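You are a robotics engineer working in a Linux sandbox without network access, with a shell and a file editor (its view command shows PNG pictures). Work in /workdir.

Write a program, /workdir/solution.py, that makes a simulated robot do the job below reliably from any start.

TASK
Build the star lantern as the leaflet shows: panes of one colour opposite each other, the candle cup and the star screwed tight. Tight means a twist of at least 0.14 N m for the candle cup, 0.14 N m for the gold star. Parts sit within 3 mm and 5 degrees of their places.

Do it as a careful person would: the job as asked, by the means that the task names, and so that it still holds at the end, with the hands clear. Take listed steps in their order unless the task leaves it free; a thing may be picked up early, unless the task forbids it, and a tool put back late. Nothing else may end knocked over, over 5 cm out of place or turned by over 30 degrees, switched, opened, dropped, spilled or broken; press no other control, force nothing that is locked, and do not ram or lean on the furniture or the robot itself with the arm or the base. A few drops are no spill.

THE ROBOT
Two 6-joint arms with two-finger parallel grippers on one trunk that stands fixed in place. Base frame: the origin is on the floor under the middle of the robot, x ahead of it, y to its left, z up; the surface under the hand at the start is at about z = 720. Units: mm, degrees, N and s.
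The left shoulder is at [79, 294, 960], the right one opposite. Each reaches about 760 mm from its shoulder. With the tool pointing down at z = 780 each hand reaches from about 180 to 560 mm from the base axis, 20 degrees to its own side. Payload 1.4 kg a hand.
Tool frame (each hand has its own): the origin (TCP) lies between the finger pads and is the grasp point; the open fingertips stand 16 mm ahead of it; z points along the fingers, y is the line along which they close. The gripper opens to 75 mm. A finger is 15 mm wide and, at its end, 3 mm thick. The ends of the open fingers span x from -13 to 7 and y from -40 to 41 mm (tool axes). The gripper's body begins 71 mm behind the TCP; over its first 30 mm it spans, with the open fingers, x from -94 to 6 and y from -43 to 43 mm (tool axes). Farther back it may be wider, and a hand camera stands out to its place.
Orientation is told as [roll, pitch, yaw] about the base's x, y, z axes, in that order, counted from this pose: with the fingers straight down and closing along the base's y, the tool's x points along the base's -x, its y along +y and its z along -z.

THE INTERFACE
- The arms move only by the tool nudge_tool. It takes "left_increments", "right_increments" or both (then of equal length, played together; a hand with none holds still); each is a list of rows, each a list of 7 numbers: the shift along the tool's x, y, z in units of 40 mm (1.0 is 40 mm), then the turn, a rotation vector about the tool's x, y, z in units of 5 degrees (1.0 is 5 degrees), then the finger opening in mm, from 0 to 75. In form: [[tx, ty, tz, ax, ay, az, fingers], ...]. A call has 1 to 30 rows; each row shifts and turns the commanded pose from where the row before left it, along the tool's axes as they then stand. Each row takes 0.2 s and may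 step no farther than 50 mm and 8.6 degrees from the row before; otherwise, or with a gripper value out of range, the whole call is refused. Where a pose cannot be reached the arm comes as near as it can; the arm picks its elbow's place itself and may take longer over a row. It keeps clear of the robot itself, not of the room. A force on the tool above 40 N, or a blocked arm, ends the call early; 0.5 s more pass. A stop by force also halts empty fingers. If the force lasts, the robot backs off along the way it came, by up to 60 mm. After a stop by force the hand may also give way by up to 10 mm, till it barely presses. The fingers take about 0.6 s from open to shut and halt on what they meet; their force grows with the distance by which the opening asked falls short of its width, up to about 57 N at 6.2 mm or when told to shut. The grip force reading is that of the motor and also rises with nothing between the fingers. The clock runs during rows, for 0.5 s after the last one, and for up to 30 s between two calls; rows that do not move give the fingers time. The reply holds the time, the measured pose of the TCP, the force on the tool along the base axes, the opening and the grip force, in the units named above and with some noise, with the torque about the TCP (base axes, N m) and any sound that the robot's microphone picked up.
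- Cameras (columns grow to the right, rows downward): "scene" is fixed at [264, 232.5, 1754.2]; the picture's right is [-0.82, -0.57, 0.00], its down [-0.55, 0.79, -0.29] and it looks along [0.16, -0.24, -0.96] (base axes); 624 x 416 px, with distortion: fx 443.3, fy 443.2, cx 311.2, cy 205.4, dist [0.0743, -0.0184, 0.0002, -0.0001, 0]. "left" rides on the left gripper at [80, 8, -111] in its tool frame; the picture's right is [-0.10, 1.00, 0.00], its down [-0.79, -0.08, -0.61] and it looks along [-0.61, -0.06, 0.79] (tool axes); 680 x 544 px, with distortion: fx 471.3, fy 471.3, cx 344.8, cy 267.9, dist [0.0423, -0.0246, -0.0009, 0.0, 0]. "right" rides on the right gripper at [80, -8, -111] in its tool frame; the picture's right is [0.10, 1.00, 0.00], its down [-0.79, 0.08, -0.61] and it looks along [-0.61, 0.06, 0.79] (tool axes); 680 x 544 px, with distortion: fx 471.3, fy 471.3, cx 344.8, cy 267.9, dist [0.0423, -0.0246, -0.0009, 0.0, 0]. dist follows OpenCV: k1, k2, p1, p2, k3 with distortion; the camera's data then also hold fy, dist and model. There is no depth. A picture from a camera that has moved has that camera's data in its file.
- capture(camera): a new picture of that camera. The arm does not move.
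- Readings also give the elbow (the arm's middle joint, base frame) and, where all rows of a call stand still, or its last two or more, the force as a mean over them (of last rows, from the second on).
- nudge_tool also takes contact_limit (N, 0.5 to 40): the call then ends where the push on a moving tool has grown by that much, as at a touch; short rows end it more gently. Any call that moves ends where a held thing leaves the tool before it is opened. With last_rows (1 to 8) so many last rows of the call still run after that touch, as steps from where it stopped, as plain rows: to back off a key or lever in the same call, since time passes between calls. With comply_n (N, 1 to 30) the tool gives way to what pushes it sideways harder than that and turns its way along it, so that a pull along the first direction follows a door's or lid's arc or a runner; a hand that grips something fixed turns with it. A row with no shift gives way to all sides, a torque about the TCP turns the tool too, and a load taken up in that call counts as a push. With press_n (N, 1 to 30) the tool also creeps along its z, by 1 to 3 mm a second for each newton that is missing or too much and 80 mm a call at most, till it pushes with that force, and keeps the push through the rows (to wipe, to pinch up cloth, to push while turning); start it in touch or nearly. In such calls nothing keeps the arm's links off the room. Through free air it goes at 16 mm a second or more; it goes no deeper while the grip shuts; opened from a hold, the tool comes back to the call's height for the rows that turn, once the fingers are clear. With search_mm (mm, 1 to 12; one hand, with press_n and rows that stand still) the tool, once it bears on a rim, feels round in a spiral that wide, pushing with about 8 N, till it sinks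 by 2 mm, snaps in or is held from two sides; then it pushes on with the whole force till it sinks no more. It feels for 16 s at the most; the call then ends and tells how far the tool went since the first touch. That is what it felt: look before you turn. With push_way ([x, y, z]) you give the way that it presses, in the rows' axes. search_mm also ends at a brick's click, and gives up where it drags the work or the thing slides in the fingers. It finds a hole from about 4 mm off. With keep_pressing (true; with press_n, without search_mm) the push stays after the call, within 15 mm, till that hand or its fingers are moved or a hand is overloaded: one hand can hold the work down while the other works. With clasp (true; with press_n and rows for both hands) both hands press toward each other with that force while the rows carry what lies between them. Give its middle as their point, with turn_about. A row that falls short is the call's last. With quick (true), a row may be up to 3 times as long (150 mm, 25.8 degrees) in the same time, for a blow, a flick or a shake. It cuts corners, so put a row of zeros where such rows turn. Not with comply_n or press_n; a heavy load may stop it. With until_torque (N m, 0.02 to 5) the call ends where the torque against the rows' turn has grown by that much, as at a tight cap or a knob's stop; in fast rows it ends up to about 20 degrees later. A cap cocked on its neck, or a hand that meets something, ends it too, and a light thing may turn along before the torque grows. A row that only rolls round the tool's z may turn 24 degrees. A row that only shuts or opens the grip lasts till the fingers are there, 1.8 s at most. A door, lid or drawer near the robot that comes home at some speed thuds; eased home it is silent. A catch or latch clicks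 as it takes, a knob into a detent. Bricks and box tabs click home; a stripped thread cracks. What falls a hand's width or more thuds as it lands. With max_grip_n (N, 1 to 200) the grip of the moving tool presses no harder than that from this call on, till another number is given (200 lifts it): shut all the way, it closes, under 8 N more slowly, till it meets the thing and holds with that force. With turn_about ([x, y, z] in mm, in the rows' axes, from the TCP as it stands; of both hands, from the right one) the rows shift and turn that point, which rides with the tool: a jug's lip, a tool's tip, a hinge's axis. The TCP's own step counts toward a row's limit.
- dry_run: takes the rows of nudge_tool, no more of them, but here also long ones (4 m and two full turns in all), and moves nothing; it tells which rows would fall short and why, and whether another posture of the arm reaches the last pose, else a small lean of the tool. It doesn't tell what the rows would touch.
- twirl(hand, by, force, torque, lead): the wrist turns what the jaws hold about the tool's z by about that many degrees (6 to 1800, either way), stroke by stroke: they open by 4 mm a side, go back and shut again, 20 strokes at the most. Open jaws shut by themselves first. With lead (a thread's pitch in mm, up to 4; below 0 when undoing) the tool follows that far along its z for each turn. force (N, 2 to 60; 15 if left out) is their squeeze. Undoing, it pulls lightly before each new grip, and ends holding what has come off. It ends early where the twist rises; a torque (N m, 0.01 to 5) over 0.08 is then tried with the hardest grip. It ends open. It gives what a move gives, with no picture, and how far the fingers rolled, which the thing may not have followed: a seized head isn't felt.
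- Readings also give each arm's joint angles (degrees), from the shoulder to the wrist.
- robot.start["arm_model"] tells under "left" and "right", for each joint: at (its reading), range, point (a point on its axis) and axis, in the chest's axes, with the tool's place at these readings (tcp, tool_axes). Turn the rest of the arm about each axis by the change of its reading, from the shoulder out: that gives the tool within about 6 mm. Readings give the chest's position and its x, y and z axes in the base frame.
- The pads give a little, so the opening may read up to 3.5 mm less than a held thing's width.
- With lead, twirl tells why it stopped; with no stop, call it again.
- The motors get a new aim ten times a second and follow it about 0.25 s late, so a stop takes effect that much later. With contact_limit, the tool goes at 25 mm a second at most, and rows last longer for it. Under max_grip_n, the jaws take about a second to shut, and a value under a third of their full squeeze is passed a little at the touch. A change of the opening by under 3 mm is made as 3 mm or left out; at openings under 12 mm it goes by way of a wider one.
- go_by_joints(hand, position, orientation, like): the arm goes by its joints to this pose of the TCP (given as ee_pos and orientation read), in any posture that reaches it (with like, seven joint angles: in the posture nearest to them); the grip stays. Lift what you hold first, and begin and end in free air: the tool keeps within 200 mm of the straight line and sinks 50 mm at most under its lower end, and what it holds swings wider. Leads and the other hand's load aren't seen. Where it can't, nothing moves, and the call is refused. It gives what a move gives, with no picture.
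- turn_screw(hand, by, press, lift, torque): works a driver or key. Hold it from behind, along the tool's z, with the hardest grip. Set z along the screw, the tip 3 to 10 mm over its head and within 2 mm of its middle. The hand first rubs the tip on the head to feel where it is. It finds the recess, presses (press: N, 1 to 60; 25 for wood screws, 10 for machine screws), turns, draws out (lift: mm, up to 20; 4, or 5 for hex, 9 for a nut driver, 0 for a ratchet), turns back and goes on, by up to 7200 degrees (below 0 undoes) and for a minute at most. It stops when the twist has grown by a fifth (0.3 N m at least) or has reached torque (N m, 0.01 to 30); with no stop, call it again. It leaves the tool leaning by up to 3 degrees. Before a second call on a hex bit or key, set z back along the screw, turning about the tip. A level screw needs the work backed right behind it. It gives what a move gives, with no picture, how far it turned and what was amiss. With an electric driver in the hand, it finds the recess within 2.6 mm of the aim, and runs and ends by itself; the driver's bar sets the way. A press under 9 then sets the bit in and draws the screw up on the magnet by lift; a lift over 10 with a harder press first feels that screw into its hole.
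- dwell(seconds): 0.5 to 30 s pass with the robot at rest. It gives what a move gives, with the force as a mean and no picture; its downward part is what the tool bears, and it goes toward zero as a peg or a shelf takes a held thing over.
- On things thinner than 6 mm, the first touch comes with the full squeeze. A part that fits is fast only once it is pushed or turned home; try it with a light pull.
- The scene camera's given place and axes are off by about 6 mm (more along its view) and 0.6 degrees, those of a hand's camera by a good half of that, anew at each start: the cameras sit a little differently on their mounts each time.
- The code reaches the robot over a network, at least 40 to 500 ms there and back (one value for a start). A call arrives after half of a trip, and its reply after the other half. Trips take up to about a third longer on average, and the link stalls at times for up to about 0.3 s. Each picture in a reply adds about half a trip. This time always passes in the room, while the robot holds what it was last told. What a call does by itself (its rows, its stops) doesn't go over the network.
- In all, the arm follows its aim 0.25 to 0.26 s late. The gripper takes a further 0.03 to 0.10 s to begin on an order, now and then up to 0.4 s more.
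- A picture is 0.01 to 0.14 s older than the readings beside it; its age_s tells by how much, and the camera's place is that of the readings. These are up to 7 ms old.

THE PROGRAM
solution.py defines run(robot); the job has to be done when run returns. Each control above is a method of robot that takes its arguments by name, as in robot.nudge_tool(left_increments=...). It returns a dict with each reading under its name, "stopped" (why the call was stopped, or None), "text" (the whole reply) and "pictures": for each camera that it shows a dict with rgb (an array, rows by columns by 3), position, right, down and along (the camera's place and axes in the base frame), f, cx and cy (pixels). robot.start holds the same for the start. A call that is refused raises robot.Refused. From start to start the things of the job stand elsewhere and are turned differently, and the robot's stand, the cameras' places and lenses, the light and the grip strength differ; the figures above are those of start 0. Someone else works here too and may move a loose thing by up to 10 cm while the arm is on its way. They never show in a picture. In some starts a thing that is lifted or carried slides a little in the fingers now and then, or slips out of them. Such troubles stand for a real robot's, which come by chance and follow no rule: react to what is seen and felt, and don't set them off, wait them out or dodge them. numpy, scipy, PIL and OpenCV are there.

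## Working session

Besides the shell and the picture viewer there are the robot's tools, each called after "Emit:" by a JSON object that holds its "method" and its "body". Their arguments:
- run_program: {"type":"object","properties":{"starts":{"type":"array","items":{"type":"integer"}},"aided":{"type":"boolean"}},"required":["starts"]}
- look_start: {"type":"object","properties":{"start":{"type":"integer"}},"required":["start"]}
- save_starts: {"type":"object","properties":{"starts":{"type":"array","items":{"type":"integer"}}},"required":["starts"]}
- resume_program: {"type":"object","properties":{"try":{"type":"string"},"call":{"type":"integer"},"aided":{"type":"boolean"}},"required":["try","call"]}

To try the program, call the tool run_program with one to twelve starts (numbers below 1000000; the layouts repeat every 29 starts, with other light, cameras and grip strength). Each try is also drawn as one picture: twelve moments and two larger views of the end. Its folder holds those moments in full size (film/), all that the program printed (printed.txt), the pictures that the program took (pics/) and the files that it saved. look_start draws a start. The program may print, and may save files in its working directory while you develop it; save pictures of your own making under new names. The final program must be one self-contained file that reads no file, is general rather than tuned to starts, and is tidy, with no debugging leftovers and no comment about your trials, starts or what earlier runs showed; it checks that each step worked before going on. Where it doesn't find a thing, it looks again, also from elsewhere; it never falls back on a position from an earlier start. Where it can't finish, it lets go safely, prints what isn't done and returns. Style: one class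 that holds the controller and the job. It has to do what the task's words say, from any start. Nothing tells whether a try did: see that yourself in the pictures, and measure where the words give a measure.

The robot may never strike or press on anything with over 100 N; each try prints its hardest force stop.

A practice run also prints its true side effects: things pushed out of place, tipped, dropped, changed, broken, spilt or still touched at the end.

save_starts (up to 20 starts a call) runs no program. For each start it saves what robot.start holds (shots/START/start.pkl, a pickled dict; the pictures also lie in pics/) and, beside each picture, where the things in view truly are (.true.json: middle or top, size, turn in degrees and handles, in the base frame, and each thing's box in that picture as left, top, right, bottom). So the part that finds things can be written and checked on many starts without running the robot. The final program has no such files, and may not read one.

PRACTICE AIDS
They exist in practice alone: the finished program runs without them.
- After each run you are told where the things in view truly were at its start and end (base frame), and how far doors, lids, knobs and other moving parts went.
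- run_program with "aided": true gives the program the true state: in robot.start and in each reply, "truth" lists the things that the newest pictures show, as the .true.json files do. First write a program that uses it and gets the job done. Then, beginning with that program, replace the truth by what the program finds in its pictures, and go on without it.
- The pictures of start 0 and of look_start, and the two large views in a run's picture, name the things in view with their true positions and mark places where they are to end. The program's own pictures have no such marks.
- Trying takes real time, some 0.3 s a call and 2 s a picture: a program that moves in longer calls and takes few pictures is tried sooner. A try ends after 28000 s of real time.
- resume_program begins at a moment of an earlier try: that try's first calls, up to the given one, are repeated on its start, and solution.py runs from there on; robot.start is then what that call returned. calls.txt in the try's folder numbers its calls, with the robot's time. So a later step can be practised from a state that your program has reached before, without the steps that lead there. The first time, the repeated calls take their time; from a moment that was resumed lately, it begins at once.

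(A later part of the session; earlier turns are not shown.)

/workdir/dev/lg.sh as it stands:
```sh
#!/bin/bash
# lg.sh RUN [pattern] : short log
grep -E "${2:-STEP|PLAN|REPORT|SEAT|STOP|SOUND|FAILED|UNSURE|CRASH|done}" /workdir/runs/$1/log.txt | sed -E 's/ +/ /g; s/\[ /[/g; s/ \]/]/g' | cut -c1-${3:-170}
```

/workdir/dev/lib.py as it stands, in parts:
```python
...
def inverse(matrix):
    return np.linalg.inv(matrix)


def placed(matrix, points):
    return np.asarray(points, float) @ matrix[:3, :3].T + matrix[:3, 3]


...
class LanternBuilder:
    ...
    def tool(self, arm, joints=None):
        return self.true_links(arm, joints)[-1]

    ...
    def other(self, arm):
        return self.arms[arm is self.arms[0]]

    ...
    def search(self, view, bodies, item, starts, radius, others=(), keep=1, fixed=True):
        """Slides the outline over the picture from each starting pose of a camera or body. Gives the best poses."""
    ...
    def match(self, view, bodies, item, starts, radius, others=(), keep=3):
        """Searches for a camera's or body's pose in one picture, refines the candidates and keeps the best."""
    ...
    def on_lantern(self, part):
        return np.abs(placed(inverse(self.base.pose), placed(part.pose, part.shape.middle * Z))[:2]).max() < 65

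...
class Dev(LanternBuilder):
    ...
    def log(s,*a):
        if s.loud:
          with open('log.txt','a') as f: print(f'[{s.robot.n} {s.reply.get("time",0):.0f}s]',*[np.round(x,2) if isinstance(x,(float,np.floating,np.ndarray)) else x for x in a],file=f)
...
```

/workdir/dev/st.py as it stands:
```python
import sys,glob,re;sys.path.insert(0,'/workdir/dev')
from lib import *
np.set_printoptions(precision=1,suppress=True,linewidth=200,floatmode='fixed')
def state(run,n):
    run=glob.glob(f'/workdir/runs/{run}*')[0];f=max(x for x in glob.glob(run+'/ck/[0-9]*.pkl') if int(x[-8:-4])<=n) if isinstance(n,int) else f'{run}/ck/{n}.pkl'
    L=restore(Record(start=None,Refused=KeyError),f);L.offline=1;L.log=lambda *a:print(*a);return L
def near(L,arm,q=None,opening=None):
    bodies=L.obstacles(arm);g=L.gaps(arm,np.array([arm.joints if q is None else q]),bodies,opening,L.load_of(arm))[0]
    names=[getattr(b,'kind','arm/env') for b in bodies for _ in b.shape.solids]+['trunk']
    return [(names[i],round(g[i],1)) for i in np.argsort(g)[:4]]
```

Emit:
{"method": "run_program", "body": {"starts": [33,38,55,26,57,58,59,60,67,84,39,54], "aided": true}}

```text
start 33: the program ran to its end; ended at 3710 s after 2268 calls; force stops 0; side effects: none; picture: runs/035_start33/film.png
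truly, at the start (base frame, mm): short candle middle [469.0, -160.0, 765.0], turned -24.0 degrees; grooved post middle [480.0, 110.0, 807.0], turned -90.0 degrees; grooved post middle [480.0, 170.0, 807.0], turned -90.0 degrees; grooved post middle [480.0, 230.0, 807.0], turned -90.0 degrees; grooved post middle [480.0, 290.0, 807.0], turned -90.0 degrees; red pane middle [490.0, -317.0, 793.0], turned 0.0 degrees; green pane middle [490.0, -369.0, 793.0], turned 0.0 degrees; red pane middle [490.0, -421.0, 793.0], turned 0.0 degrees; green pane middle [490.0, -473.0, 793.0], turned 0.0 degrees; top frame middle [660.0, 198.0, 738.0], turned 90.0 degrees; tin roof middle [656.0, -440.0, 768.0], turned -158.0 degrees; candle cup middle [570.0, 49.0, 744.0], turned -30.0 degrees; gold star middle [397.0, -146.0, 733.0], turned 112.0 degrees
truly, at the end (base frame, mm): grooved post middle [559.0, -40.0, 811.0], turned 180.0 degrees; grooved post middle [659.0, -41.0, 811.0], turned 89.0 degrees; grooved post middle [559.0, -140.0, 811.0], turned 180.0 degrees; red pane middle [559.0, -90.0, 811.0], turned 89.0 degrees; green pane middle [608.0, -41.0, 811.0], turned -1.0 degrees; top frame middle [609.0, -91.0, 884.0], turned 0.0 degrees; tin roof middle [608.0, -90.0, 922.0], turned 180.0 degrees; gold star middle [608.0, -90.0, 983.0], turned 152.0 degrees; lantern base middle [609.0, -90.0, 742.0], turned -90.0 degrees; lantern board middle [565.0, -90.0, 734.0], turned -90.0 degrees; lantern leaflet middle [880.0, -132.0, 853.0], turned -95.0 degrees
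903 Setback: the pane has left its grooves
1196 Setback: the pane has left its grooves
1433 Setback: the pane has left its grooves
1554 Setback: the pane has left its grooves
1655 Setback: the pane has left its grooves
1786 Setback: the pane has left its grooves
1903 Setback: the pane has left its grooves
CRASH 15 TimeoutError('time limit')

start 38: the program ran to its end; ended at 2670 s after 1204 calls; force stops 0; side effects: none; picture: runs/035_start38/film.png
truly, at the start (base frame, mm): short candle middle [480.0, -104.0, 765.0], turned 78.0 degrees; grooved post middle [380.0, 210.0, 807.0], turned -90.0 degrees; grooved post middle [380.0, 270.0, 807.0], turned -90.0 degrees; grooved post middle [380.0, 330.0, 807.0], turned -90.0 degrees; grooved post middle [380.0, 390.0, 807.0], turned -90.0 degrees; red pane middle [390.0, -217.0, 793.0], turned 0.0 degrees; green pane middle [390.0, -269.0, 793.0], turned 0.0 degrees; red pane middle [390.0, -321.0, 793.0], turned 0.0 degrees; green pane middle [390.0, -373.0, 793.0], turned 0.0 degrees; top frame middle [553.0, 329.0, 738.0], turned 103.0 degrees; tin roof middle [533.0, -259.0, 768.0], turned -169.0 degrees; candle cup middle [390.0, -8.0, 744.0], turned -122.0 degrees; gold star middle [412.0, -107.0, 737.0], turned 85.0 degrees; lantern board middle [465.0, 10.0, 734.0], turned -90.0 degrees; lantern base middle [510.0, 10.0, 742.0], turned -90.0 degrees; yellow t-shirt middle [635.0, -532.0, 758.0], its own corners (two of the hem, then the upper outer ends) [[637.0, -605.0, 721.0], [627.0, -544.0, 721.0], [721.0, -477.0, 721.0], [555.0, -586.0, 721.0]], the middle of its top edge [637.0, -452.0, 732.0], 18% lying open
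truly, at the end (base frame, mm): grooved post middle [460.0, 61.0, 811.0], turned 89.0 degrees; grooved post middle [459.0, -40.0, 811.0], turned 179.0 degrees; grooved post middle [561.0, 60.0, 811.0], turned -1.0 degrees; red pane middle [459.0, 11.0, 811.0], turned 89.0 degrees; green pane middle [510.0, 60.0, 811.0], turned -1.0 degrees; top frame middle [510.0, 10.0, 884.0], turned 89.0 degrees; tin roof middle [510.0, 10.0, 922.0], turned 180.0 degrees; gold star middle [650.0, -58.0, 729.0], turned 169.0 degrees
842 Setback: the pane has left its grooves
1178 Setback: the seat of the star is out of reach with this grip
1184 Setback: the star has slipped out of the hand
1202 Setback: no grip reaches the star
1204 Setback: no grip reaches the star
1204 Setback: no grip reaches the star
1204 Setback: no grip reaches the star
1204 Setback: no grip reaches the star
1204 Setback: no grip reaches the star
1204 Setback: no grip reaches the star
1204 Setback: no grip reaches the star
FAILED 14 the gold star

start 55: the program ran to its end; ended at 2991 s after 1307 calls; force stops 0; side effects: none; picture: runs/035_start55/film.png
truly, at the start (base frame, mm): short candle middle [434.0, -196.0, 765.0], turned -1.0 degrees; grooved post middle [480.0, 60.0, 807.0], turned -90.0 degrees; grooved post middle [480.0, 120.0, 807.0], turned -90.0 degrees; grooved post middle [480.0, 180.0, 807.0], turned -90.0 degrees; grooved post middle [480.0, 240.0, 807.0], turned -90.0 degrees; red pane middle [490.0, -367.0, 793.0], turned 0.0 degrees; green pane middle [490.0, -419.0, 793.0], turned 0.0 degrees; red pane middle [490.0, -471.0, 793.0], turned 0.0 degrees; green pane middle [490.0, -523.0, 793.0], turned 0.0 degrees; top frame middle [679.0, 143.0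, 738.0], turned -108.0 degrees; tin roof middle [691.0, -469.0, 768.0], turned -115.0 degrees; candle cup middle [493.0, -7.0, 744.0], turned 78.0 degrees; gold star middle [380.0, -278.0, 729.0], turned -172.0 degrees; lantern board middle [565.0, -140.0, 734.0], turned -90.0 degrees; lantern base middle [610.0, -140.0, 742.0], turned -90.0 degrees
truly, at the end (base frame, mm): grooved post middle [559.0, -190.0, 811.0], turned 179.0 degrees; grooved post middle [661.0, -91.0, 811.0], turned 88.0 degrees; grooved post middle [561.0, -90.0, 811.0], turned 178.0 degrees; green pane middle [611.0, -91.0, 811.0], turned -1.0 degrees; red pane middle [560.0, -139.0, 811.0], turned 88.0 degrees; top frame middle [610.0, -141.0, 884.0], turned 178.0 degrees; tin roof middle [610.0, -141.0, 922.0], turned -93.0 degrees; gold star middle [610.0, -141.0, 981.0], turned 117.0 degrees
853 Setback: the pane has left its grooves
done 1307 calls 2990.4 s cpu 272

start 26: the program ran to its end; ended at 3425 s after 1898 calls; force stops 0; side effects: none; picture: runs/035_start26/film.png
truly, at the start (base frame, mm): short candle middle [434.0, -196.0, 765.0], turned -1.0 degrees; grooved post middle [480.0, 60.0, 807.0], turned -90.0 degrees; grooved post middle [480.0, 120.0, 807.0], turned -90.0 degrees; grooved post middle [480.0, 180.0, 807.0], turned -90.0 degrees; grooved post middle [480.0, 240.0, 807.0], turned -90.0 degrees; red pane middle [490.0, -367.0, 793.0], turned 0.0 degrees; green pane middle [490.0, -419.0, 793.0], turned 0.0 degrees; red pane middle [490.0, -471.0, 793.0], turned 0.0 degrees; green pane middle [490.0, -523.0, 793.0], turned 0.0 degrees; top frame middle [679.0, 143.0, 738.0], turned -108.0 degrees; tin roof middle [691.0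, -469.0, 768.0], turned -115.0 degrees; candle cup middle [493.0, -7.0, 744.0], turned 78.0 degrees; gold star middle [380.0, -278.0, 729.0], turned -172.0 degrees; lantern board middle [565.0, -140.0, 734.0], turned -90.0 degrees; lantern base middle [610.0, -140.0, 742.0], turned -90.0 degrees
truly, at the end (base frame, mm): grooved post middle [559.0, -189.0, 811.0], turned 179.0 degrees; grooved post middle [661.0, -91.0, 811.0], turned 88.0 degrees; grooved post middle [561.0, -89.0, 811.0], turned 178.0 degrees; green pane middle [611.0, -90.0, 811.0], turned -1.0 degrees; red pane middle [560.0, -139.0, 811.0], turned 88.0 degrees; top frame middle [610.0, -140.0, 884.0], turned -91.0 degrees; tin roof middle [610.0, -140.0, 922.0], turned -93.0 degrees; gold star middle [610.0, -140.0, 981.0], turned 87.0 degrees
847 Setback: the pane has left its grooves
1010 Setback: the pane has left its grooves
1063 Setback: the pane has left its grooves
1197 Setback: the pane has left its grooves
1232 Setback: the pane has left its grooves
1342 Setback: the pane has left its grooves
1379 Setback: the pane has left its grooves
done 1898 calls 3425.4 s cpu 384

start 57: the program ran to its end; ended at 2568 s after 1211 calls; force stops 0; side effects: none; picture: runs/035_start57/film.png
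truly, at the start (base frame, mm): short candle middle [469.0, -255.0, 765.0], turned -163.0 degrees; grooved post middle [480.0, 60.0, 807.0], turned -90.0 degrees; grooved post middle [480.0, 120.0, 807.0], turned -90.0 degrees; grooved post middle [480.0, 180.0, 807.0], turned -90.0 degrees; grooved post middle [480.0, 240.0, 807.0], turned -90.0 degrees; red pane middle [490.0, -367.0, 793.0], turned 0.0 degrees; green pane middle [490.0, -419.0, 793.0], turned 0.0 degrees; red pane middle [490.0, -471.0, 793.0], turned 0.0 degrees; green pane middle [490.0, -523.0, 793.0], turned 0.0 degrees; top frame middle [658.0, 157.0, 738.0], turned 129.0 degrees; tin roof middle [629.0, -447.0, 768.0], turned -174.0 degrees; candle cup middle [470.0, -22.0, 744.0], turned -75.0 degrees; gold star middle [530.0, -280.0, 756.0], turned -90.0 degrees
truly, at the end (base frame, mm): grooved post middle [559.0, -189.0, 811.0], turned 178.0 degrees; grooved post middle [661.0, -91.0, 811.0], turned 89.0 degrees; grooved post middle [561.0, -89.0, 811.0], turned 179.0 degrees; green pane middle [610.0, -90.0, 811.0], turned -1.0 degrees; red pane middle [561.0, -139.0, 811.0], turned 89.0 degrees; top frame middle [610.0, -140.0, 884.0], turned 89.0 degrees; tin roof middle [610.0, -140.0, 923.0], turned 178.0 degrees; gold star middle [610.0, -140.0, 981.0], turned 26.0 degrees
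249 Setback: the candle is not where it was
856 Setback: the frame has slipped out of the hand
done 1211 calls 2567.9 s cpu 265

start 58: the program ran to its end; ended at 2060 s after 959 calls; force stops 0; side effects: farol pane is still touched; picture: runs/035_start58/film.png
truly, at the start (base frame, mm): short candle middle [415.0, -103.0, 765.0], turned -8.0 degrees; grooved post middle [430.0, 210.0, 807.0], turned -90.0 degrees; grooved post middle [430.0, 270.0, 807.0], turned -90.0 degrees; grooved post middle [430.0, 330.0, 807.0], turned -90.0 degrees; grooved post middle [430.0, 390.0, 807.0], turned -90.0 degrees; red pane middle [440.0, -217.0, 793.0], turned 0.0 degrees; green pane middle [440.0, -269.0, 793.0], turned 0.0 degrees; red pane middle [440.0, -321.0, 793.0], turned 0.0 degrees; green pane middle [440.0, -373.0, 793.0], turned 0.0 degrees; top frame middle [588.0, 276.0, 738.0], turned -38.0 degrees; tin roof middle [600.0, -240.0, 768.0], turned -90.0 degrees; candle cup middle [415.0, -41.0, 744.0], turned -148.0 degrees; gold star middle [357.0, -75.0, 737.0], turned 36.0 degrees; lantern board middle [515.0, 10.0, 734.0], turned -90.0 degrees; lantern base middle [560.0, 10.0, 742.0], turned -90.0 degrees
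truly, at the end (base frame, mm): short candle middle [603.0, 106.0, 797.0], turned -4.0 degrees; grooved post middle [540.0, 139.0, 811.0], turned 107.0 degrees; grooved post middle [636.0, 169.0, 811.0], turned 17.0 degrees; grooved post middle [570.0, 44.0, 811.0], turned -163.0 degrees; grooved post middle [665.0, 74.0, 811.0], turned -73.0 degrees; red pane middle [415.0, -242.0, 784.0], turned -3.0 degrees; green pane middle [572.0, -195.0, 793.0], turned 17.0 degrees; red pane middle [587.0, -240.0, 793.0], turned 17.0 degrees; green pane middle [602.0, -290.0, 793.0], turned 17.0 degrees; top frame middle [554.0, 369.0, 738.0], turned -21.0 degrees; tin roof middle [716.0, -119.0, 768.0], turned -73.0 degrees; candle cup middle [603.0, 106.0, 762.0], turned -70.0 degrees; gold star middle [433.0, -34.0, 737.0], turned 54.0 degrees; lantern board middle [560.0, 93.0, 734.0], turned -73.0 degrees; lantern base middle [603.0, 106.0, 742.0], turned -73.0 degrees; yellow t-shirt middle [685.0, -532.0, 758.0], its own corners (two of the hem, then the upper outer ends) [[687.0, -605.0, 721.0], [677.0, -544.0, 721.0], [771.0, -477.0, 721.0], [605.0, -586.0, 721.0]], the middle of its top edge [687.0, -452.0, 732.0], 18% lying open
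400 Setback: the post is not where it was
787 Setback: the post is not as it was left
892 Setback: the post is not as it was left
901 Setback: the right arm does not get to its goal
910 Setback: the right arm does not get to its goal
916 Setback: the right arm does not get to its goal
920 Setback: no free way for the right arm
921 Setback: no free way for the right arm
922 Setback: no free way for the right arm
928 Setback: the right arm does not get to its goal
929 Setback: no free way for the right arm
930 Setback: no free way for the right arm
938 Setback: the right arm does not get to its goal
945 Setback: the right arm does not get to its goal
952 Setback: the right arm does not get to its goal
959 Setback: no free way for the right arm
FAILED 8 the far red pane

start 59: the program ran to its end; ended at 2654 s after 1244 calls; force stops 0; side effects: none; picture: runs/035_start59/film.png
truly, at the start (base frame, mm): short candle middle [411.0, -105.0, 765.0], turned 36.0 degrees; grooved post middle [480.0, 160.0, 807.0], turned -90.0 degrees; grooved post middle [480.0, 220.0, 807.0], turned -90.0 degrees; grooved post middle [480.0, 280.0, 807.0], turned -90.0 degrees; grooved post middle [480.0, 340.0, 807.0], turned -90.0 degrees; red pane middle [490.0, -267.0, 793.0], turned 0.0 degrees; green pane middle [490.0, -319.0, 793.0], turned 0.0 degrees; red pane middle [490.0, -371.0, 793.0], turned 0.0 degrees; green pane middle [490.0, -423.0, 793.0], turned 0.0 degrees; top frame middle [637.0, 226.0, 738.0], turned 114.0 degrees; tin roof middle [664.0, -382.0, 768.0], turned 120.0 degrees; candle cup middle [532.0, 101.0, 744.0], turned -60.0 degrees; gold star middle [395.0, -184.0, 735.0], turned -26.0 degrees; lantern board middle [565.0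, -40.0, 734.0], turned -90.0 degrees; lantern base middle [610.0, -40.0, 742.0], turned -90.0 degrees
truly, at the end (base frame, mm): grooved post middle [661.0, 9.0, 811.0], turned 88.0 degrees; grooved post middle [561.0, 11.0, 811.0], turned 88.0 degrees; grooved post middle [559.0, -89.0, 811.0], turned 179.0 degrees; red pane middle [560.0, -39.0, 811.0], turned 88.0 degrees; green pane middle [611.0, 10.0, 811.0], turned -2.0 degrees; top frame middle [611.0, -40.0, 884.0], turned 179.0 degrees; tin roof middle [611.0, -40.0, 922.0], turned 87.0 degrees; gold star middle [611.0, -40.0, 981.0], turned 87.0 degrees
979 Setback: out of reach
done 1244 calls 2653.7 s cpu 277

start 60: the program ran to its end; ended at 181 s after 62 calls; force stops 0; side effects: none; picture: runs/035_start60/film.png
truly, at the start (base frame, mm): short candle middle [460.0, -70.0, 765.0], turned -121.0 degrees; grooved post middle [430.0, 210.0, 807.0], turned -90.0 degrees; grooved post middle [430.0, 270.0, 807.0], turned -90.0 degrees; grooved post middle [430.0, 330.0, 807.0], turned -90.0 degrees; grooved post middle [430.0, 390.0, 807.0], turned -90.0 degrees; red pane middle [440.0, -217.0, 793.0], turned 0.0 degrees; green pane middle [440.0, -269.0, 793.0], turned 0.0 degrees; red pane middle [440.0, -321.0, 793.0], turned 0.0 degrees; green pane middle [440.0, -373.0, 793.0], turned 0.0 degrees; top frame middle [593.0, 271.0, 738.0], turned -42.0 degrees; tin roof middle [599.0, -330.0, 768.0], turned 54.0 degrees; candle cup middle [463.0, 58.0, 744.0], turned -95.0 degrees; gold star middle [371.0, -73.0, 737.0], turned -115.0 degrees; lantern board middle [515.0, 10.0, 734.0], turned -90.0 degrees; lantern base middle [560.0, 10.0, 742.0], turned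 -90.0 degrees
truly, at the end (base frame, mm): short candle middle [460.0, -70.0, 765.0], turned -121.0 degrees; grooved post middle [430.0, 210.0, 807.0], turned -90.0 degrees; grooved post middle [430.0, 270.0, 807.0], turned -90.0 degrees; grooved post middle [430.0, 330.0, 807.0], turned -90.0 degrees; grooved post middle [430.0, 390.0, 807.0], turned -90.0 degrees; red pane middle [440.0, -217.0, 793.0], turned 0.0 degrees; green pane middle [440.0, -269.0, 793.0], turned 0.0 degrees; red pane middle [440.0, -321.0, 793.0], turned 0.0 degrees; green pane middle [440.0, -373.0, 793.0], turned 0.0 degrees; top frame middle [593.0, 271.0, 738.0], turned -42.0 degrees; tin roof middle [599.0, -330.0, 768.0], turned 54.0 degrees; candle cup middle [463.0, 58.0, 744.0], turned -95.0 degrees; gold star middle [371.0, -73.0, 737.0], turned -115.0 degrees
57 Setback: the seat of the cup is out of reach
62 Setback: the seat of the cup is out of reach
62 Setback: the seat of the cup is out of reach
62 Setback: the seat of the cup is out of reach
62 Setback: the seat of the cup is out of reach
62 Setback: the seat of the cup is out of reach
62 Setback: the seat of the cup is out of reach
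62 Setback: the seat of the cup is out of reach
62 Setback: the seat of the cup is out of reach
62 Setback: the seat of the cup is out of reach
FAILED 0 the candle cup

start 67: the program ran to its end; ended at 2235 s after 1112 calls; force stops 0; side effects: none; picture: runs/035_start67/film.png
truly, at the start (base frame, mm): short candle middle [480.0, -104.0, 765.0], turned 78.0 degrees; grooved post middle [380.0, 210.0, 807.0], turned -90.0 degrees; grooved post middle [380.0, 270.0, 807.0], turned -90.0 degrees; grooved post middle [380.0, 330.0, 807.0], turned -90.0 degrees; grooved post middle [380.0, 390.0, 807.0], turned -90.0 degrees; red pane middle [390.0, -217.0, 793.0], turned 0.0 degrees; green pane middle [390.0, -269.0, 793.0], turned 0.0 degrees; red pane middle [390.0, -321.0, 793.0], turned 0.0 degrees; green pane middle [390.0, -373.0, 793.0], turned 0.0 degrees; top frame middle [553.0, 329.0, 738.0], turned 103.0 degrees; tin roof middle [533.0, -259.0, 768.0], turned -169.0 degrees; candle cup middle [390.0, -8.0, 744.0], turned -122.0 degrees; gold star middle [412.0, -107.0, 737.0], turned 85.0 degrees; lantern board middle [465.0, 10.0, 734.0], turned -90.0 degrees; lantern base middle [510.0, 10.0, 742.0], turned -90.0 degrees
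truly, at the end (base frame, mm): tin roof middle [533.0, -259.0, 768.0], turned -169.0 degrees; gold star middle [411.0, -109.0, 737.0], turned 85.0 degrees
870 Setback: the pane has left its grooves
905 Setback: the pane has left its grooves
1107 Setback: no grip reaches the roof
1112 Setback: no grip reaches the roof
1112 Setback: no grip reaches the roof
1112 Setback: no grip reaches the roof
1112 Setback: no grip reaches the roof
1112 Setback: no grip reaches the roof
1112 Setback: no grip reaches the roof
1112 Setback: no grip reaches the roof
1112 Setback: no grip reaches the roof
1112 Setback: no grip reaches the roof
FAILED 13 the roof

start 84: the program ran to its end; ended at 1610 s after 804 calls; force stops 0; side effects: none; picture: runs/035_start84/film.png
truly, at the start (base frame, mm): short candle middle [434.0, -196.0, 765.0], turned -1.0 degrees; grooved post middle [480.0, 60.0, 807.0], turned -90.0 degrees; grooved post middle [480.0, 120.0, 807.0], turned -90.0 degrees; grooved post middle [480.0, 180.0, 807.0], turned -90.0 degrees; grooved post middle [480.0, 240.0, 807.0], turned -90.0 degrees; red pane middle [490.0, -367.0, 793.0], turned 0.0 degrees; green pane middle [490.0, -419.0, 793.0], turned 0.0 degrees; red pane middle [490.0, -471.0, 793.0], turned 0.0 degrees; green pane middle [490.0, -523.0, 793.0], turned 0.0 degrees; top frame middle [679.0, 143.0, 738.0], turned -108.0 degrees; tin roof middle [691.0, -469.0, 768.0], turned -115.0 degrees; candle cup middle [493.0, -7.0, 744.0], turned 78.0 degrees; gold star middle [380.0, -278.0, 729.0], turned -172.0 degrees; lantern board middle [565.0, -140.0, 734.0], turned -90.0 degrees; lantern base middle [610.0, -140.0, 742.0], turned -90.0 degrees
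truly, at the end (base frame, mm): short candle middle [610.0, -140.0, 797.0], turned -12.0 degrees; grooved post middle [560.0, -191.0, 811.0], turned 180.0 degrees; grooved post middle [590.0, -40.0, 739.0], turned -101.0 degrees; grooved post middle [660.0, -191.0, 811.0], turned -90.0 degrees; grooved post middle [561.0, -91.0, 811.0], turned 180.0 degrees; red pane middle [491.0, -365.0, 793.0], turned 0.0 degrees; green pane middle [490.0, -420.0, 793.0], turned 0.0 degrees; red pane middle [490.0, -472.0, 793.0], turned 0.0 degrees; green pane middle [490.0, -524.0, 793.0], turned 0.0 degrees; top frame middle [679.0, 143.0, 738.0], turned -108.0 degrees; tin roof middle [691.0, -469.0, 768.0], turned -115.0 degrees; candle cup middle [610.0, -141.0, 762.0], turned 48.0 degrees; gold star middle [380.0, -278.0, 729.0], turned -172.0 degrees
415 Setback: the post is not seen in the hand
426 Setback: the post is not seen in the hand
700 Setback: the post is not as it was left
711 Setback: the post is not as it was left
774 Setback: the post is not on its seat
801 Setback: no grip reaches the post
804 Setback: no grip reaches the post
804 Setback: no grip reaches the post
804 Setback: no grip reaches the post
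804 Setback: no grip reaches the post
804 Setback: no grip reaches the post
804 Setback: no grip reaches the post
FAILED 8 the far red pane

start 39: the program ran to its end; ended at 3700 s after 2146 calls; force stops 0; side effects: none; picture: runs/035_start39/film.png
truly, at the start (base frame, mm): short candle middle [478.0, -187.0, 765.0], turned -147.0 degrees; grooved post middle [530.0, 110.0, 807.0], turned -90.0 degrees; grooved post middle [530.0, 170.0, 807.0], turned -90.0 degrees; grooved post middle [530.0, 230.0, 807.0], turned -90.0 degrees; grooved post middle [530.0, 290.0, 807.0], turned -90.0 degrees; red pane middle [540.0, -317.0, 793.0], turned 0.0 degrees; green pane middle [540.0, -369.0, 793.0], turned 0.0 degrees; red pane middle [540.0, -421.0, 793.0], turned 0.0 degrees; green pane middle [540.0, -473.0, 793.0], turned 0.0 degrees; top frame middle [743.0, 214.0, 738.0], turned -180.0 degrees; tin roof middle [703.0, -415.0, 768.0], turned 28.0 degrees; candle cup middle [516.0, -136.0, 744.0], turned 131.0 degrees; gold star middle [552.0, -196.0, 737.0], turned -171.0 degrees
truly, at the end (base frame, mm): grooved post middle [710.0, -40.0, 811.0], turned 90.0 degrees; grooved post middle [610.0, -41.0, 811.0], turned 90.0 degrees; grooved post middle [610.0, -141.0, 811.0], turned 180.0 degrees; green pane middle [661.0, -40.0, 811.0], turned 0.0 degrees; red pane middle [610.0, -91.0, 811.0], turned 90.0 degrees; top frame middle [661.0, -90.0, 884.0], turned -180.0 degrees; tin roof middle [661.0, -90.0, 922.0], turned 0.0 degrees; gold star middle [661.0, -90.0, 983.0], turned -106.0 degrees; lantern base middle [660.0, -90.0, 742.0], turned -90.0 degrees; lantern board middle [615.0, -90.0, 734.0], turned -90.0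 degrees; lantern leaflet middle [914.0, -215.0, 853.0], turned -90.0 degrees
1012 Setback: the pane has left its grooves
1067 Setback: the pane has left its grooves
1664 Setback: the frame does not go in
1732 Setback: the frame is not seen in the hand
1920 Setback: the frame is not on its seat
CRASH 15 TimeoutError('time limit')

start 54: the program ran to its end; ended at 2738 s after 1368 calls; force stops 0; side effects: none; picture: runs/035_start54/film.png
truly, at the start (base frame, mm): short candle middle [461.0, -100.0, 765.0], turned -13.0 degrees; grooved post middle [530.0, 210.0, 807.0], turned -90.0 degrees; grooved post middle [530.0, 270.0, 807.0], turned -90.0 degrees; grooved post middle [530.0, 330.0, 807.0], turned -90.0 degrees; grooved post middle [530.0, 390.0, 807.0], turned -90.0 degrees; red pane middle [540.0, -217.0, 793.0], turned 0.0 degrees; green pane middle [540.0, -269.0, 793.0], turned 0.0 degrees; red pane middle [540.0, -321.0, 793.0], turned 0.0 degrees; green pane middle [540.0, -373.0, 793.0], turned 0.0 degrees; top frame middle [728.0, 319.0, 738.0], turned -101.0 degrees; tin roof middle [692.0, -290.0, 768.0], turned 83.0 degrees; candle cup middle [538.0, 40.0, 744.0], turned 12.0 degrees; gold star middle [476.0, -53.0, 737.0], turned 14.0 degrees
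truly, at the end (base frame, mm): grooved post middle [609.0, -39.0, 811.0], turned 178.0 degrees; grooved post middle [611.0, 61.0, 811.0], turned 89.0 degrees; grooved post middle [711.0, 59.0, 811.0], turned 89.0 degrees; red pane middle [610.0, 11.0, 811.0], turned 88.0 degrees; green pane middle [662.0, 60.0, 811.0], turned -1.0 degrees; top frame middle [660.0, 10.0, 884.0], turned -92.0 degrees; tin roof middle [660.0, 10.0, 922.0], turned 177.0 degrees; gold star middle [660.0, 10.0, 981.0], turned 148.0 degrees
53 Setback: the cup has slipped out of the hand
done 1368 calls 2737.5 s cpu 290
```

```bash
cd /workdir; for s in 33 26 38 55 39 67; do echo "== $s"; dev/lg.sh 035_start$s 'STEP (8|9|10|11|12) |PLAN pane|IN |LAPS|REPORT|SEAT pane' 135 | sed -n '/STEP 8/,/STEP 12/p' | sed 's/ F \[.*//; s/cpu.*//' | awk '{$2="";print}' | tr '\n' '|' | sed 's/off IN //g; s/REPORT Setback: the pane has//g; s/PLAN pane//g; s/|\[[0-9]*  STEP/\nSTEP/g' | cut -c1-1500; echo; done
```

```text
== 33
[693  STEP 8 the far red pane|[693   right 3.58 grip [0. 0. 110.] tilt 65 berth h128 lean20|[732  LAPS [2.48 3.38] [0.7, 0.75]|[732  True [-0.72 1.03 -4.56 -0.27 0.2 0.21]|[746  SEAT pane 0.71 [0.26 -0.24 0.36 -0. 0.07 -0.25]
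STEP 9 the near red pane|[751   right 3.15 grip [15. 0. 118.] tilt 70 berth h24 lean0|[829  False [0.15 -0.86 -1.26 0.09 0.35 0.13]|[888  True [-2.57 1.54 -11.47 0.72 1.71 0.35]|[899  LAPS [5.71 -5.45] [0.21, 0.75]|[903   left its grooves|[906   right 3.41 grip [15. 0. 118.] tilt 70 berth h24 lean0|[960  LAPS [5.24 3.13] [0.59, 0.82]|[960  True [-0.1 1.06 -4.69 0.6 0.23 -0.11]|[970  LAPS [4.42 3.03] [0.2, 0.84]|[977  SEAT pane 0.85 [0.29 -0.36 0.03 0.05 -0.04 -0.73]
STEP 10 the left green pane|[982   right 4.0 grip [0. 0. 110.] tilt 60 berth h32 lean0|[1013  False [0.92 0.53 -0.52 0.44 -0.22 -0.03]|[1027  False [0.68 0.79 -1.49 0.67 -0.25 -0.02]|[1037  True [-1.79 -0.64 -7.93 -0.17 0.7 0.15]|[1048  LAPS [3.4 2.39] [0.66, 0.82]|[1055  SEAT pane 0.61 [0.21 -0.02 0.75 -0.01 -0.01 -0.88]
STEP 11 the right green pane|[1060   right 3.74 grip [15. 0. 110.] tilt 45 berth h0 lean0|[1110  False [1.07 0.31 -2.52 0.35 0.01 -0.4]|[1121  False [0.83 0.49 -2.37 0.29 -0.2 -0.25]|[1145  False [0.24 0.26 -2.35 0.09 -0.16 -0.14]|[1171  False [0.81 0.56 -1.97 0.06 -0.1 -0.06]|[1179  True [-1.72 -0.69 -10.07 -0.62 0.92 0.35]|[1196   left its grooves|[1199   right 3.69 grip [15. 0. 110.] tilt 45 berth h0 lean0|[1233  False [-0.32 0.76 -1.38 0.24 -0.02 0.19]|[1245  False [1.09 0.56 -2.12 0.18 -0.4 0.2]|[1261  False [0.27 0.42 -2.03 0.06 -0.01 -0.25]|[1293  False [0.42 0.71 -1.68 0.09 0.18 0.09]|[1326  False [-0.3 1.24 -2.54 -0.04 0.25 0.27]|[1335  False [-0.36 0.49 -2.09 0.15 0.42 0.09]|[1381  False [-0.14 0.12 -2.64 0.07 0.45 -0.33]|[1391  False [0.12 0.54 -2.19 0.22 0.12 0.24]|[1416  True [-2.53 -1.49 -11.28 -0.63 0.93 -0.02]|[1429  LAPS [-7.43 -6.36] [0.18, 0.67]|[1433   left its grooves|[1461  False [1.99 -0.35 0.4 0.35 -0.07 -0.05]|[1476  True [-2.91 0.59 -9.24 0.88 1.41 -0.26]|[1483   right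 4.08 grip [15. 0. 110.] tilt 45 berth h0 lean0|[1518  False [0.45 1.09 -1.87 0.46 0.09 0.09]|[1529  False [0.7 0.96 -2.13 0.63 0.18 -0.16]|[1538  True [-1.63 -0.54 -6.65 0.02 0.78 -0.2]|[1550  LAPS [-5.96 5.53] [0.2, 0.77]|[1554   left its grooves|[1557   right 3.22 grip [15. 0. 110.] tilt 45 berth h0 lean0|[1594  False [0.12 0.14 -1.95 0.35 0.27 -0.28]|[1617  False [-1.35 0.03 -2.52 0.41 0.72 0.09]|[1632  True [-3.28 -1.19 -8.03 -0.24 1.23 0.28]|[1651  LAPS [-6.73 5.38] [0.21, 0.76]|[
STEP 12 the top frame|

== 26
[605  STEP 8 the far red pane|[605   right 3.96 grip [0. 0. 110.] tilt 60 berth h128 lean24|[650  LAPS [0.78 2.59] [0.68, 0.73]|[650  False [-0.68 1.3 -4.2 -0.13 0.42 -0.14]|[656  LAPS [1.31 2.32] [0.53, 0.72]|[656  False [-0.83 0.15 -4.1 -0.23 0.39 -0.36]|[669  LAPS [2.65 2.24] [0.76, 0.69]|[669  True [-0.33 -0.51 -2.85 -0.01 0.26 -0.21]|[679  SEAT pane 0.53 [0.28 -0.02 -0.43 -0.23 0.36 0.62]
STEP 9 the near red pane|[684   right 3.9 grip [15. 0. 110.] tilt 60 berth h128 lean8|[732  LAPS [4.18 3.88] [0.59, 0.69]|[732  True [-1.8 0.14 -7.94 -0.38 1.19 -0.45]|[742  SEAT pane 0.55 [0.22 -0.36 -0.07 -0.07 0. 1.]
STEP 10 the left green pane|[747   right 3.83 grip [15. 0. 110.] tilt 55 berth h16 lean0|[808  False [-0.99 -0.29 -1.41 0.38 0.66 -0.25]|[812  False [-0.91 -0.16 -2.45 0.43 0.65 -0.11]|[833  True [-2.34 -1.13 -7.86 -0.39 0.95 -0.33]|[843  LAPS [0.01 -6.79] [0.28, 0.72]|[847   left its grooves|[849   right 3.82 grip [15. 0. 110.] tilt 55 berth h16 lean0|[870  False [1.92 1.03 -2.1 -0.07 -0.17 0.13]|[886  False [-0.71 -0.12 -1.53 -0.11 0.3 -0.1]|[898  LAPS [1.73 4.28] [0.17, 0.81]|[898  True [-2.14 -0.2 -4.18 -0.39 0.9 0.02]|[906  LAPS [3.08 2.66] [0.62, 0.8]|[913  SEAT pane 0.56 [0.37 -0.01 -0.15 0.04 -0.09 -0.04]
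STEP 11 the right green pane|[918   right 3.81 grip [15. 0. 110.] tilt 45 berth h0 lean0|[956  False [0.83 0.83 -1.67 0.31 0.24 0.03]|[976  False [1.07 -0.17 -1.65 0.15 -0.17 0.07]|[990  True [-2.75 -0.68 -10.14 -0.55 1.11 0.49]|[1006  LAPS [-5.37 3.06] [0.16, 0.21]|[1010   left its grooves|[1013   right 3.77 grip [15. 0. 110.] tilt 45 berth h0 lean0|[1044  True [-2.37 -0.33 -9.38 -0.57 0.88 0.19]|[1063   left its grooves|[1100  False [2.22 -0.42 0.8 0.41 -0.02 -0.08]|[1128  True [-2.57 -0.84 -8.16 0.02 0.77 -0.03]|[1135   right 3.9 grip [15. 0. 110.] tilt 50 berth h0 lean0|[1178  True [-2.56 -0.62 -9.72 -0.2 0.88 0.]|[1193  LAPS [-5.69 -9.36] [0.2, 0.61]|[1197   left its grooves|[1200   right 3.65 grip [15. 0. 110.] tilt 50 berth h8 lean0|[1217  True [-2.46 -0.05 -8.17 0.02 0.61 -0.13]|[1228  LAPS [-5.55 -8.04] [0.21, 0.63]|[1232   left its grooves|[1268  True [-2.74 1. -6.76 0.13 0.67 -0.16]|[1275   right 4.62 grip [0. 0. 110.] tilt 45 berth h0 lean0|[1305  False [2.12 0.7 -0.51 0.37 -0.4 0.06]|[1320  True [-3.2 -0.54 -11.31 0.18 1.24 -0.2]|[1338  LAPS [-5.23 2.17] [0.14, 0.22]|[1342   left its grooves|[1345   right 3.96 grip [0. 0. 110.] tilt 45 berth h16 lean0|[1363  True [-3.02 -0.48 -9.61 -0.16 0.93 -0.07]|[1375  LAPS [-4.1 -7.44] [0.11, 0.68]|[1379   left its grooves|[1400  True [-2.24 1.02 -7.1 0.28 0.75 -0.]|[1407   right 4.76 grip [15. 0. 102.] tilt 40 berth h0 lean0|[1467  LAPS [5.21 0.61] [0.23, 0.71]|[1467  False [-2.73 0.64 -5.51 -0.13 0.07 -0.18]|[1489  LAPS [5
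STEP 12 the top frame|

== 38
[549  STEP 8 the far red pane|[549   right 3.71 grip [15. 0. 110.] tilt 55 berth h128 lean8|[580  LAPS [0.81 3.67] [0.82, 0.75]|[580  False [-2.33 0.57 -9.71 -0.96 0.58 0.56]|[594  False [0.42 -0.49 -2.19 0.22 0.21 0.16]|[600  LAPS [1.29 3.67] [0.82, 0.75]|[600  False [-1.61 0.51 -8.85 -0.13 0.82 0.01]|[642  False [-0.31 -0.56 -1.49 -0.11 0.37 -0.35]|[653  LAPS [4.67 3.43] [0.62, 0.77]|[653  True [-0.92 -0.92 -8.13 -0.45 0.73 -0.33]|[663  SEAT pane 0.69 [0.11 0.09 -0.07 0. -0.06 0.08]
STEP 9 the near red pane|[668   right 3.82 grip [15. 0. 110.] tilt 45 berth h0 lean0|[728  False [0.53 -1.28 -1.85 0.09 0.13 -0.16]|[769  False [-0.03 -0.76 -2.11 0.12 0.06 0.14]|[781  False [-0.29 0.52 -2.16 0.21 -0.02 0.19]|[806  False [-0.48 -1.08 -1.69 0.05 0.17 0.05]|[820  LAPS [2.72 5.56] [0.73, 0.84]|[820  True [-0.68 -1.36 -4.76 -0.19 0.26 0.39]|[838  LAPS [-10.32 5.44] [0.05, 0.28]|[842   left its grooves|[844   right 3.63 grip [15. 0. 118.] tilt 45 berth h0 lean0|[884  LAPS [3.74 4.68] [0.72, 0.81]|[884  True [-1.02 -0.47 -4.03 -0.31 0.05 0.33]|[895  LAPS [4.19 3.17] [0.84, 0.83]|[903  SEAT pane 0.74 [0.07 -0.16 -0.23 0.01 -0.05 0.18]
STEP 10 the left green pane|[908   right 3.74 grip [15. 0. 110.] tilt 55 berth h16 lean0|[971  True [-2.21 -1.14 -10.45 -0.72 0.69 0.33]|[979  LAPS [3.88 3.87] [0.67, 0.69]|[989  SEAT pane 0.81 [-0.31 0.23 -0.08 -0.09 -0. 0.24]
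STEP 11 the right green pane|[994   right 3.8 grip [15. 0. 110.] tilt 45 berth h0 lean0|[1022  True [-1.85 -0.82 -7.68 -0.65 0.73 0.41]|[1032  LAPS [4.57 2.61] [0.57, 0.82]|[1043  SEAT pane 0.7 [-0.06 1.01 1.05 -0.12 -0. 0.17]
STEP 12 the top frame|

== 55
[565  STEP 8 the far red pane|[565   right 3.97 grip [0. 0. 110.] tilt 60 berth h128 lean24|[608  LAPS [3.36 3.84] [0.75, 0.75]|[608  True [0.16 0.83 -3.3 -0.48 -0.46 0.19]|[618  SEAT pane 0.58 [0.26 0.28 -0.09 -0.07 0.42 -0.44]
STEP 9 the near red pane|[623   right 3.87 grip [15. 0. 110.] tilt 60 berth h128 lean8|[663  LAPS [3.92 3.53] [0.62, 0.86]|[663  True [0.2 0.3 -4.63 0.15 0.39 0.17]|[673  SEAT pane 0.8 [0.24 -0.22 0.18 -0. 0.08 0.23]
STEP 10 the left green pane|[678   right 3.85 grip [15. 0. 110.] tilt 55 berth h16 lean0|[710  False [0.51 0.63 -0.8 0.18 -0.41 0.24]|[721  False [0.6 0.46 -1.29 0.32 -0.35 0.09]|[732  True [-2.1 -0.11 -8.67 -0.36 0.73 0.08]|[742  LAPS [3.26 4.29] [0.78, 0.65]|[752  SEAT pane 0.84 [-0.15 0.24 -0.21 -0.02 -0.01 0.56]
STEP 11 the right green pane|[756   right 3.81 grip [15. 0. 110.] tilt 45 berth h0 lean0|[799  False [0.59 0.14 -0.95 0.34 -0.08 -0.3]|[811  False [2.32 0.45 -1.36 0.46 -0.21 -0.39]|[834  True [-1.83 -0.28 -8. -0.38 0.75 0.06]|[853   left its grooves|[856   right 3.77 grip [15. 0. 110.] tilt 45 berth h0 lean0|[891  False [0.23 0.77 -0.66 0.22 -0.27 -0.56]|[904  False [0.81 0.95 -1.59 0.51 -0.25 -0.35]|[912  True [-2.81 0.04 -11.9 -0.18 1.24 -0.07]|[925  LAPS [4. 2.56] [0.6, 0.8]|[933  SEAT pane 0.58 [0.06 -0.38 -1.43 0.57 0. 1.83]
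STEP 12 the top frame|

== 39
[759  STEP 8 the far red pane|[759   right 3.16 grip [0. 0. 118.] tilt 60 berth h128 lean32|[806  LAPS [3.02 4.37] [0.82, 0.66]|[806  True [1.59 -0.25 -1.86 0.38 -0.25 -0.04]|[816  SEAT pane 0.64 [0.15 -0.26 -0.38 -0.15 0.03 -0.08]
STEP 9 the near red pane|[822   right 3.89 grip [0. 0. 110.] tilt 70 berth h128 lean16|[893  LAPS [4.18 4.19] [0.35, 0.84]|[893  True [-0.16 0.51 -6.24 0.65 0.68 0.2]|[903  SEAT pane 0.64 [0.32 0.12 0.97 0.01 0.43 -0.33]
STEP 10 the left green pane|[909   right 3.78 grip [0. 0. 118.] tilt 70 berth h32 lean0|[950  True [-2.33 -0.17 -11. 0.23 1.48 -0.33]|[956  LAPS [5.19 3.41] [0.68, 0.83]|[963  SEAT pane 0.68 [-0.03 0. 0.39 0.03 -0.09 -1.08]
STEP 11 the right green pane|[968   right 4.0 grip [0. 0. 110.] tilt 60 berth h32 lean0|[994  True [-2.73 -0.25 -9.5 -0.42 1.23 -0.]|[1008  LAPS [-2. 3.51] [0.26, 0.73]|[1012   left its grooves|[1015   right 4.13 grip [0. 0. 110.] tilt 60 berth h32 lean0|[1051  LAPS [4.32 2.58] [0.19, 0.76]|[1051  True [-1.81 -0.8 -5.57 0.26 0.66 0.01]|[1063  LAPS [-4.23 3.41] [0.17, 0.78]|[1067   left its grooves|[1096  False [3.76 1.12 1.54 0.3 -0.44 0.16]|[1110  False [2.98 0.66 1.32 0.71 -0.02 0.42]|[1129  False [4.17 0.46 1.19 0.84 -0.06 -0.03]|[1153  False [2.81 0.3 1.19 0.36 -0.13 0.14]|[1168  False [4.02 0.19 8.26 0.35 -0.1 0.16]|[1183  False [3.48 0.29 0.31 0.28 -0.64 0.05]|[1204  False [3.57 -1.12 0.13 0.17 -0.75 0.4]|[1216  True [-2.89 0.51 -7.38 0.93 0.78 0.12]|[1223   right 4.19 grip [15. 0. 118.] tilt 70 berth h32 lean0|[1264  False [0.22 0.68 0.48 -0.23 -0.36 0.4]|[1277  False [0.64 0.27 0.16 -0.11 -0.48 0.19]|[1294  False [1.08 0.75 0.21 -0.33 -0.57 0.42]|[1318  False [1.7 0.73 0.24 0.19 -0.38 0.]|[1334  False [1.98 0.16 -0.13 -0.12 -0.35 0.07]|[1347  True [-3.01 -0.79 -11. -0.07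 1.33 0.13]|[1353  LAPS [4.15 2.58] [0.58, 0.6]|[1360  SEAT pane 0.51 [-0.08 0. 0.54 0.23 0.07 0.59]
STEP 12 the top frame|

== 67
[576  STEP 8 the far red pane|[576   right 3.63 grip [0. 0. 110.] tilt 50 berth h128 lean8|[650  False [1.13 0.44 -1.47 0.32 0.17 -0.2]|[680  False [0.31 0.41 -1.69 0.54 -0.02 0.38]|[698  LAPS [2.71 3.14] [0.66, 0.74]|[698  True [-0.29 0.3 -4.24 0.25 0.38 0.25]|[708  SEAT pane 0.83 [0.02 0.36 0.05 -0. -0.01 0.11]
STEP 9 the near red pane|[713   right 3.8 grip [15. 0. 110.] tilt 45 berth h0 lean0|[753  LAPS [2.92 4.77] [0.53, 0.73]|[753  True [-0.59 -1.27 -5.4 -0.47 0.47 0.03]|[763  LAPS [3.92 3.86] [0.61, 0.87]|[771  SEAT pane 0.59 [0.2 0.22 0.05 -0. -0.07 0.14]
STEP 10 the left green pane|[776   right 3.66 grip [15. 0. 110.] tilt 50 berth h8 lean0|[802  True [-1.03 -0.72 -6.45 -0.55 0.22 0.32]|[811  LAPS [3.64 4.66] [0.57, 0.82]|[821  SEAT pane 0.77 [-0.22 0.39 -0.18 -0.21 0. 0.34]
STEP 11 the right green pane|[826   right 3.81 grip [15. 0. 110.] tilt 45 berth h0 lean0|[854  LAPS [4.56 1.65] [0.51, 0.71]|[854  True [-1.87 0.46 -4.88 -0.53 0.92 0.13]|[870   left its grooves|[872   right 3.75 grip [15. 0. 110.] tilt 45 berth h0 lean0|[888  True [-1.51 -0.87 -8.58 -0.72 0.85 -0.12]|[901  LAPS [-6.24 -7.44] [0.16, 0.55]|[905   left its grooves|[923  True [-2.64 -0.36 -6.18 -0.24 0.85 -0.05]|[930   right 4.04 grip [15. 0. 102.] tilt 40 berth h0 lean0|[970  True [-2.96 -0.52 -8.38 -0.41 0.85 -0.18]|[980  LAPS [4.18 3.24] [0.69, 0.81]|[988  SEAT pane 0.51 [-0.46 0.24 1.36 0.17 0.23 0.08]
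STEP 12 the top frame|
```

```bash
cd /workdir; cat > tmp/e5.py <<'E'
import sys,re,glob;sys.path.insert(0,'/workdir/dev')
from st import *
num=lambda s:np.array([float(x) for x in re.findall(r'-?\d+\.?\d*(?:e-?\d+)?',s)])
for run in sorted(glob.glob(f'/workdir/runs/{sys.argv[1]}*')):
    step=None;rows={};ob=None
    for l in open(run+'/log.txt'):
        if ' STEP ' in l: step=l.split('STEP')[1].split()[0]
        if step not in '8 9 10 11'.split(): continue
        m=re.search(r'measure pane ([\d.]+) (\d+).*vague ([\d.]+) true \[(.*?)\] t(\d+) y(-?[\d.]+)',l)
        if m: last=m
        m=re.match(r'\[(\d+) .*obs \[(.*?)\]',l)
        if m: ob=(int(m[1]),num(last[4]),float(last[3]))
        m=re.match(r'\[(\d+) .*line [\d.]+ \[(.*?)\]',l)
        if m: ln=ob+(num(m[2]),)
        m=re.search(r'off +IN (\w+)',l)
        if m:
            n,d,v,o=ln;k=0 if step in '89' else 1
            L=state(os.path.basename(run),n-1);arm=[a for a in L.arms if a.held][0];w=L.other(arm);p=arm.held.pose
            if not L.on_lantern(arm.held): continue
            eye=placed(inverse(p),(L.tool(w)@w.mount)[:3,3]);phi=np.degrees(np.arctan2(abs(eye[1]),abs(eye[0])))
            rows.setdefault(step,[]).append(f'{m[1][0]}{phi:.0f}:{d[k]:+.1f}')
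        m=re.search(r'SEAT pane',l)
        if m: rows.setdefault(step,[]).append('seat%+.1f'%num(last[4])[0 if step in '89' else 1])
    for s,r in rows.items(): print(run[-2:],s,' '.join(r[:16]+r[16:][-1:]))
E
python tmp/e5.py 033; echo; python tmp/e5.py 035; grep -m3 'measure pane' runs/035_start33/log.txt
```

```text
[699 1378s]   measure pane 0.77 100 chg [ 0.88  0.06 -0.28  0.02 -0.02 -0.33] vague 3.25 true [-0.8 -0.9  0.8] t3 y0.0
[714 1408s]   measure pane 0.82 175 chg [-2.18 -0.55 -1.17  0.2   0.5  -0.04] vague 1.91 true [-0.9  0.6 -0.1] t20 y90.0
[723 1419s]   measure pane 0.83 180 chg [-1.53 -0.62 -0.83 -0.15  0.37 -0.14] vague 1.59 true [-1.3 -0.4 -0.6] t22 y90.0Traceback (most recent call last):
  File "/workdir/tmp/e5.py", line 14, in <module>
    if m: ln=ob+(num(m[2]),)
             ~~^~~~~~~~~~~~~
TypeError: unsupported operand type(s) for +: 'NoneType' and 'tuple'
Traceback (most recent call last):
  File "/workdir/tmp/e5.py", line 14, in <module>
    if m: ln=ob+(num(m[2]),)
             ~~^~~~~~~~~~~~~
TypeError: unsupported operand type(s) for +: 'NoneType' and 'tuple'
```

```bash
cd /workdir; sed -i 's/        if m: ln=ob+/        if m and ob: ln=ob+/' tmp/e5.py; python tmp/e5.py 033; echo; python tmp/e5.py 035
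```

```text
58 8 T86:-1.0 seat-2.1
58 9 T4:-1.5 seat-0.5
58 10 T35:-3.1 F50:-2.6 F50:-1.4 F50:-2.3 T35:-3.7 T35:-3.7 T33:+0.4
59 8 F86:-1.2 F87:-1.5 F87:-2.1 F23:-0.3 F23:+0.6 F22:+0.4 F87:-1.4 F87:-0.9 T87:-0.7 seat-15.5
60 8 F87:-1.4 F87:-0.7 F87:-0.9 F86:-1.0 F86:-1.3 F86:-1.9 F86:+0.1 T86:-0.2 seat+0.7
60 9 T2:-0.5 seat-0.7
60 10 F34:+2.4 T34:+1.9 F49:-2.6 T49:-3.0
61 8 F76:-0.8 F76:-0.7 T76:-1.6 seat-0.7
61 9 T2:-0.8 seat-0.2
61 10 T34:-0.5 seat+0.5
61 11 T18:+0.0 seat-0.1
62 8 F70:-2.1 T69:-1.9 seat-0.8
62 9 T13:-1.0 seat+0.1
62 10 T19:-0.5 seat-0.4
62 11 T18:-0.2 seat-0.4
67 8 F25:+0.1 F24:+0.3 F71:-0.6 T71:-0.7 seat+0.1
67 9 F73:-0.6 F72:-0.4 T73:-0.3 seat+0.5
67 10 T18:+0.3 seat-0.8
67 11 T89:-0.5 seat-0.9
68 8 T85:-0.1 seat-0.4
68 9 seat+0.4
68 10 T18:-0.5 seat-1.1
68 11 T19:-1.1 seat-1.2
83 8 T18:-0.1 seat-1.0
83 9 T11:-0.6 seat+0.0
83 10 T17:-1.0 seat-0.4
83 11 T17:-1.4 seat-1.0
84 8 T69:-0.6 seat-12.7
86 8 F67:-0.9 F67:-0.0 F68:-0.5 T67:+1.5 seat-68.0 T67:-0.5 seat+51.1

26 8 F34:-0.8 F34:-0.8 T34:-0.9 seat-0.3
26 9 T54:-0.7 seat-0.7
26 10 F49:+0.2 F49:-0.3 T50:-0.6 F63:+0.7 F63:+0.4 T63:-0.0 seat-0.1
26 11 F49:+0.7 F49:+0.9 T49:+0.3 T49:-0.2 T48:-0.3 T49:-0.5 F64:-0.5 T64:-1.0 T64:-1.0 F49:-1.5 T49:-2.1 seat+0.3
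33 8 T35:-1.5 seat+0.8
33 9 F40:-1.2 T40:-1.2 T40:-1.9 seat-1.4
33 10 F64:+0.2 F64:-0.9 T64:-1.2 seat-3.6
33 11 F50:-0.3 F50:-0.8 F50:-0.8 F49:-1.2 T49:-0.7 F50:-0.5 F50:-0.4 F50:-0.5 F49:-1.3 F49:-0.4 F49:-0.1 F49:+0.0 F49:-0.3 T49:-0.3 F50:-0.3 F49:-0.4 seat-1.8
38 8 F23:-0.9 F23:-0.6 F23:-0.8 F24:-0.5 T24:+0.4 seat+0.5
38 9 F72:-1.0 F71:-2.0 F71:-2.4 F72:-2.2 T72:-1.5 T42:-0.5 seat-0.6
38 10 T79:-0.5 seat-1.1
38 11 T49:+0.1 seat-0.7
39 8 T31:-0.3 seat-0.5
39 9 seat-1.4
39 10 T63:-1.3 seat-0.7
39 11 T63:-0.5 T63:-0.0 F63:-1.5 F63:-1.4 F63:-2.0 F62:-0.8 F63:-0.9 T63:-1.2 seat-0.2
54 8 F30:-0.2 T30:-0.2 seat-0.6
54 9 T38:-0.6 seat-0.1
54 10 F63:-0.5 F62:-0.2 T63:-0.8 seat-0.8
54 11 T63:+0.0 seat-0.3
55 8 T34:-1.6 seat-0.4
55 9 T22:-1.6 seat-0.5
55 10 F49:-1.2 F49:-0.6 T49:-1.5 seat-0.9
55 11 F48:-0.8 F48:-1.1 T48:-0.4 F48:-0.6 F48:-0.1 T49:-0.5 seat-0.4
57 8 T35:-1.1 seat+0.1
57 9 T39:-1.3 seat+0.1
57 10 T49:+0.4 seat-0.5
57 11 F50:-0.5 T49:-1.3 seat-1.7
58 8 F39:-2.0 F39:-1.4 F39:-1.5 F38:-2.4 F37:-2.7 F38:-2.5 F39:-2.0
59 8 F38:-1.3 F37:-2.2 T37:-1.7 seat-0.3
59 9 F42:-1.6 T43:-1.4 seat-0.8
59 10 F62:-0.8 F62:-1.1 T62:-0.8 seat-0.7
59 11 T47:-1.2 seat-1.6
67 8 F24:-1.0 F23:-1.0 T23:-1.1 seat+0.4
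67 9 T43:-1.4 seat-1.0
67 10 T63:-1.4 seat-0.8
67 11 T47:-0.0 T47:-0.9 T48:-2.2 seat-1.5
84 8 F34:-1.6 F35:-1.5 F34:-1.8
```

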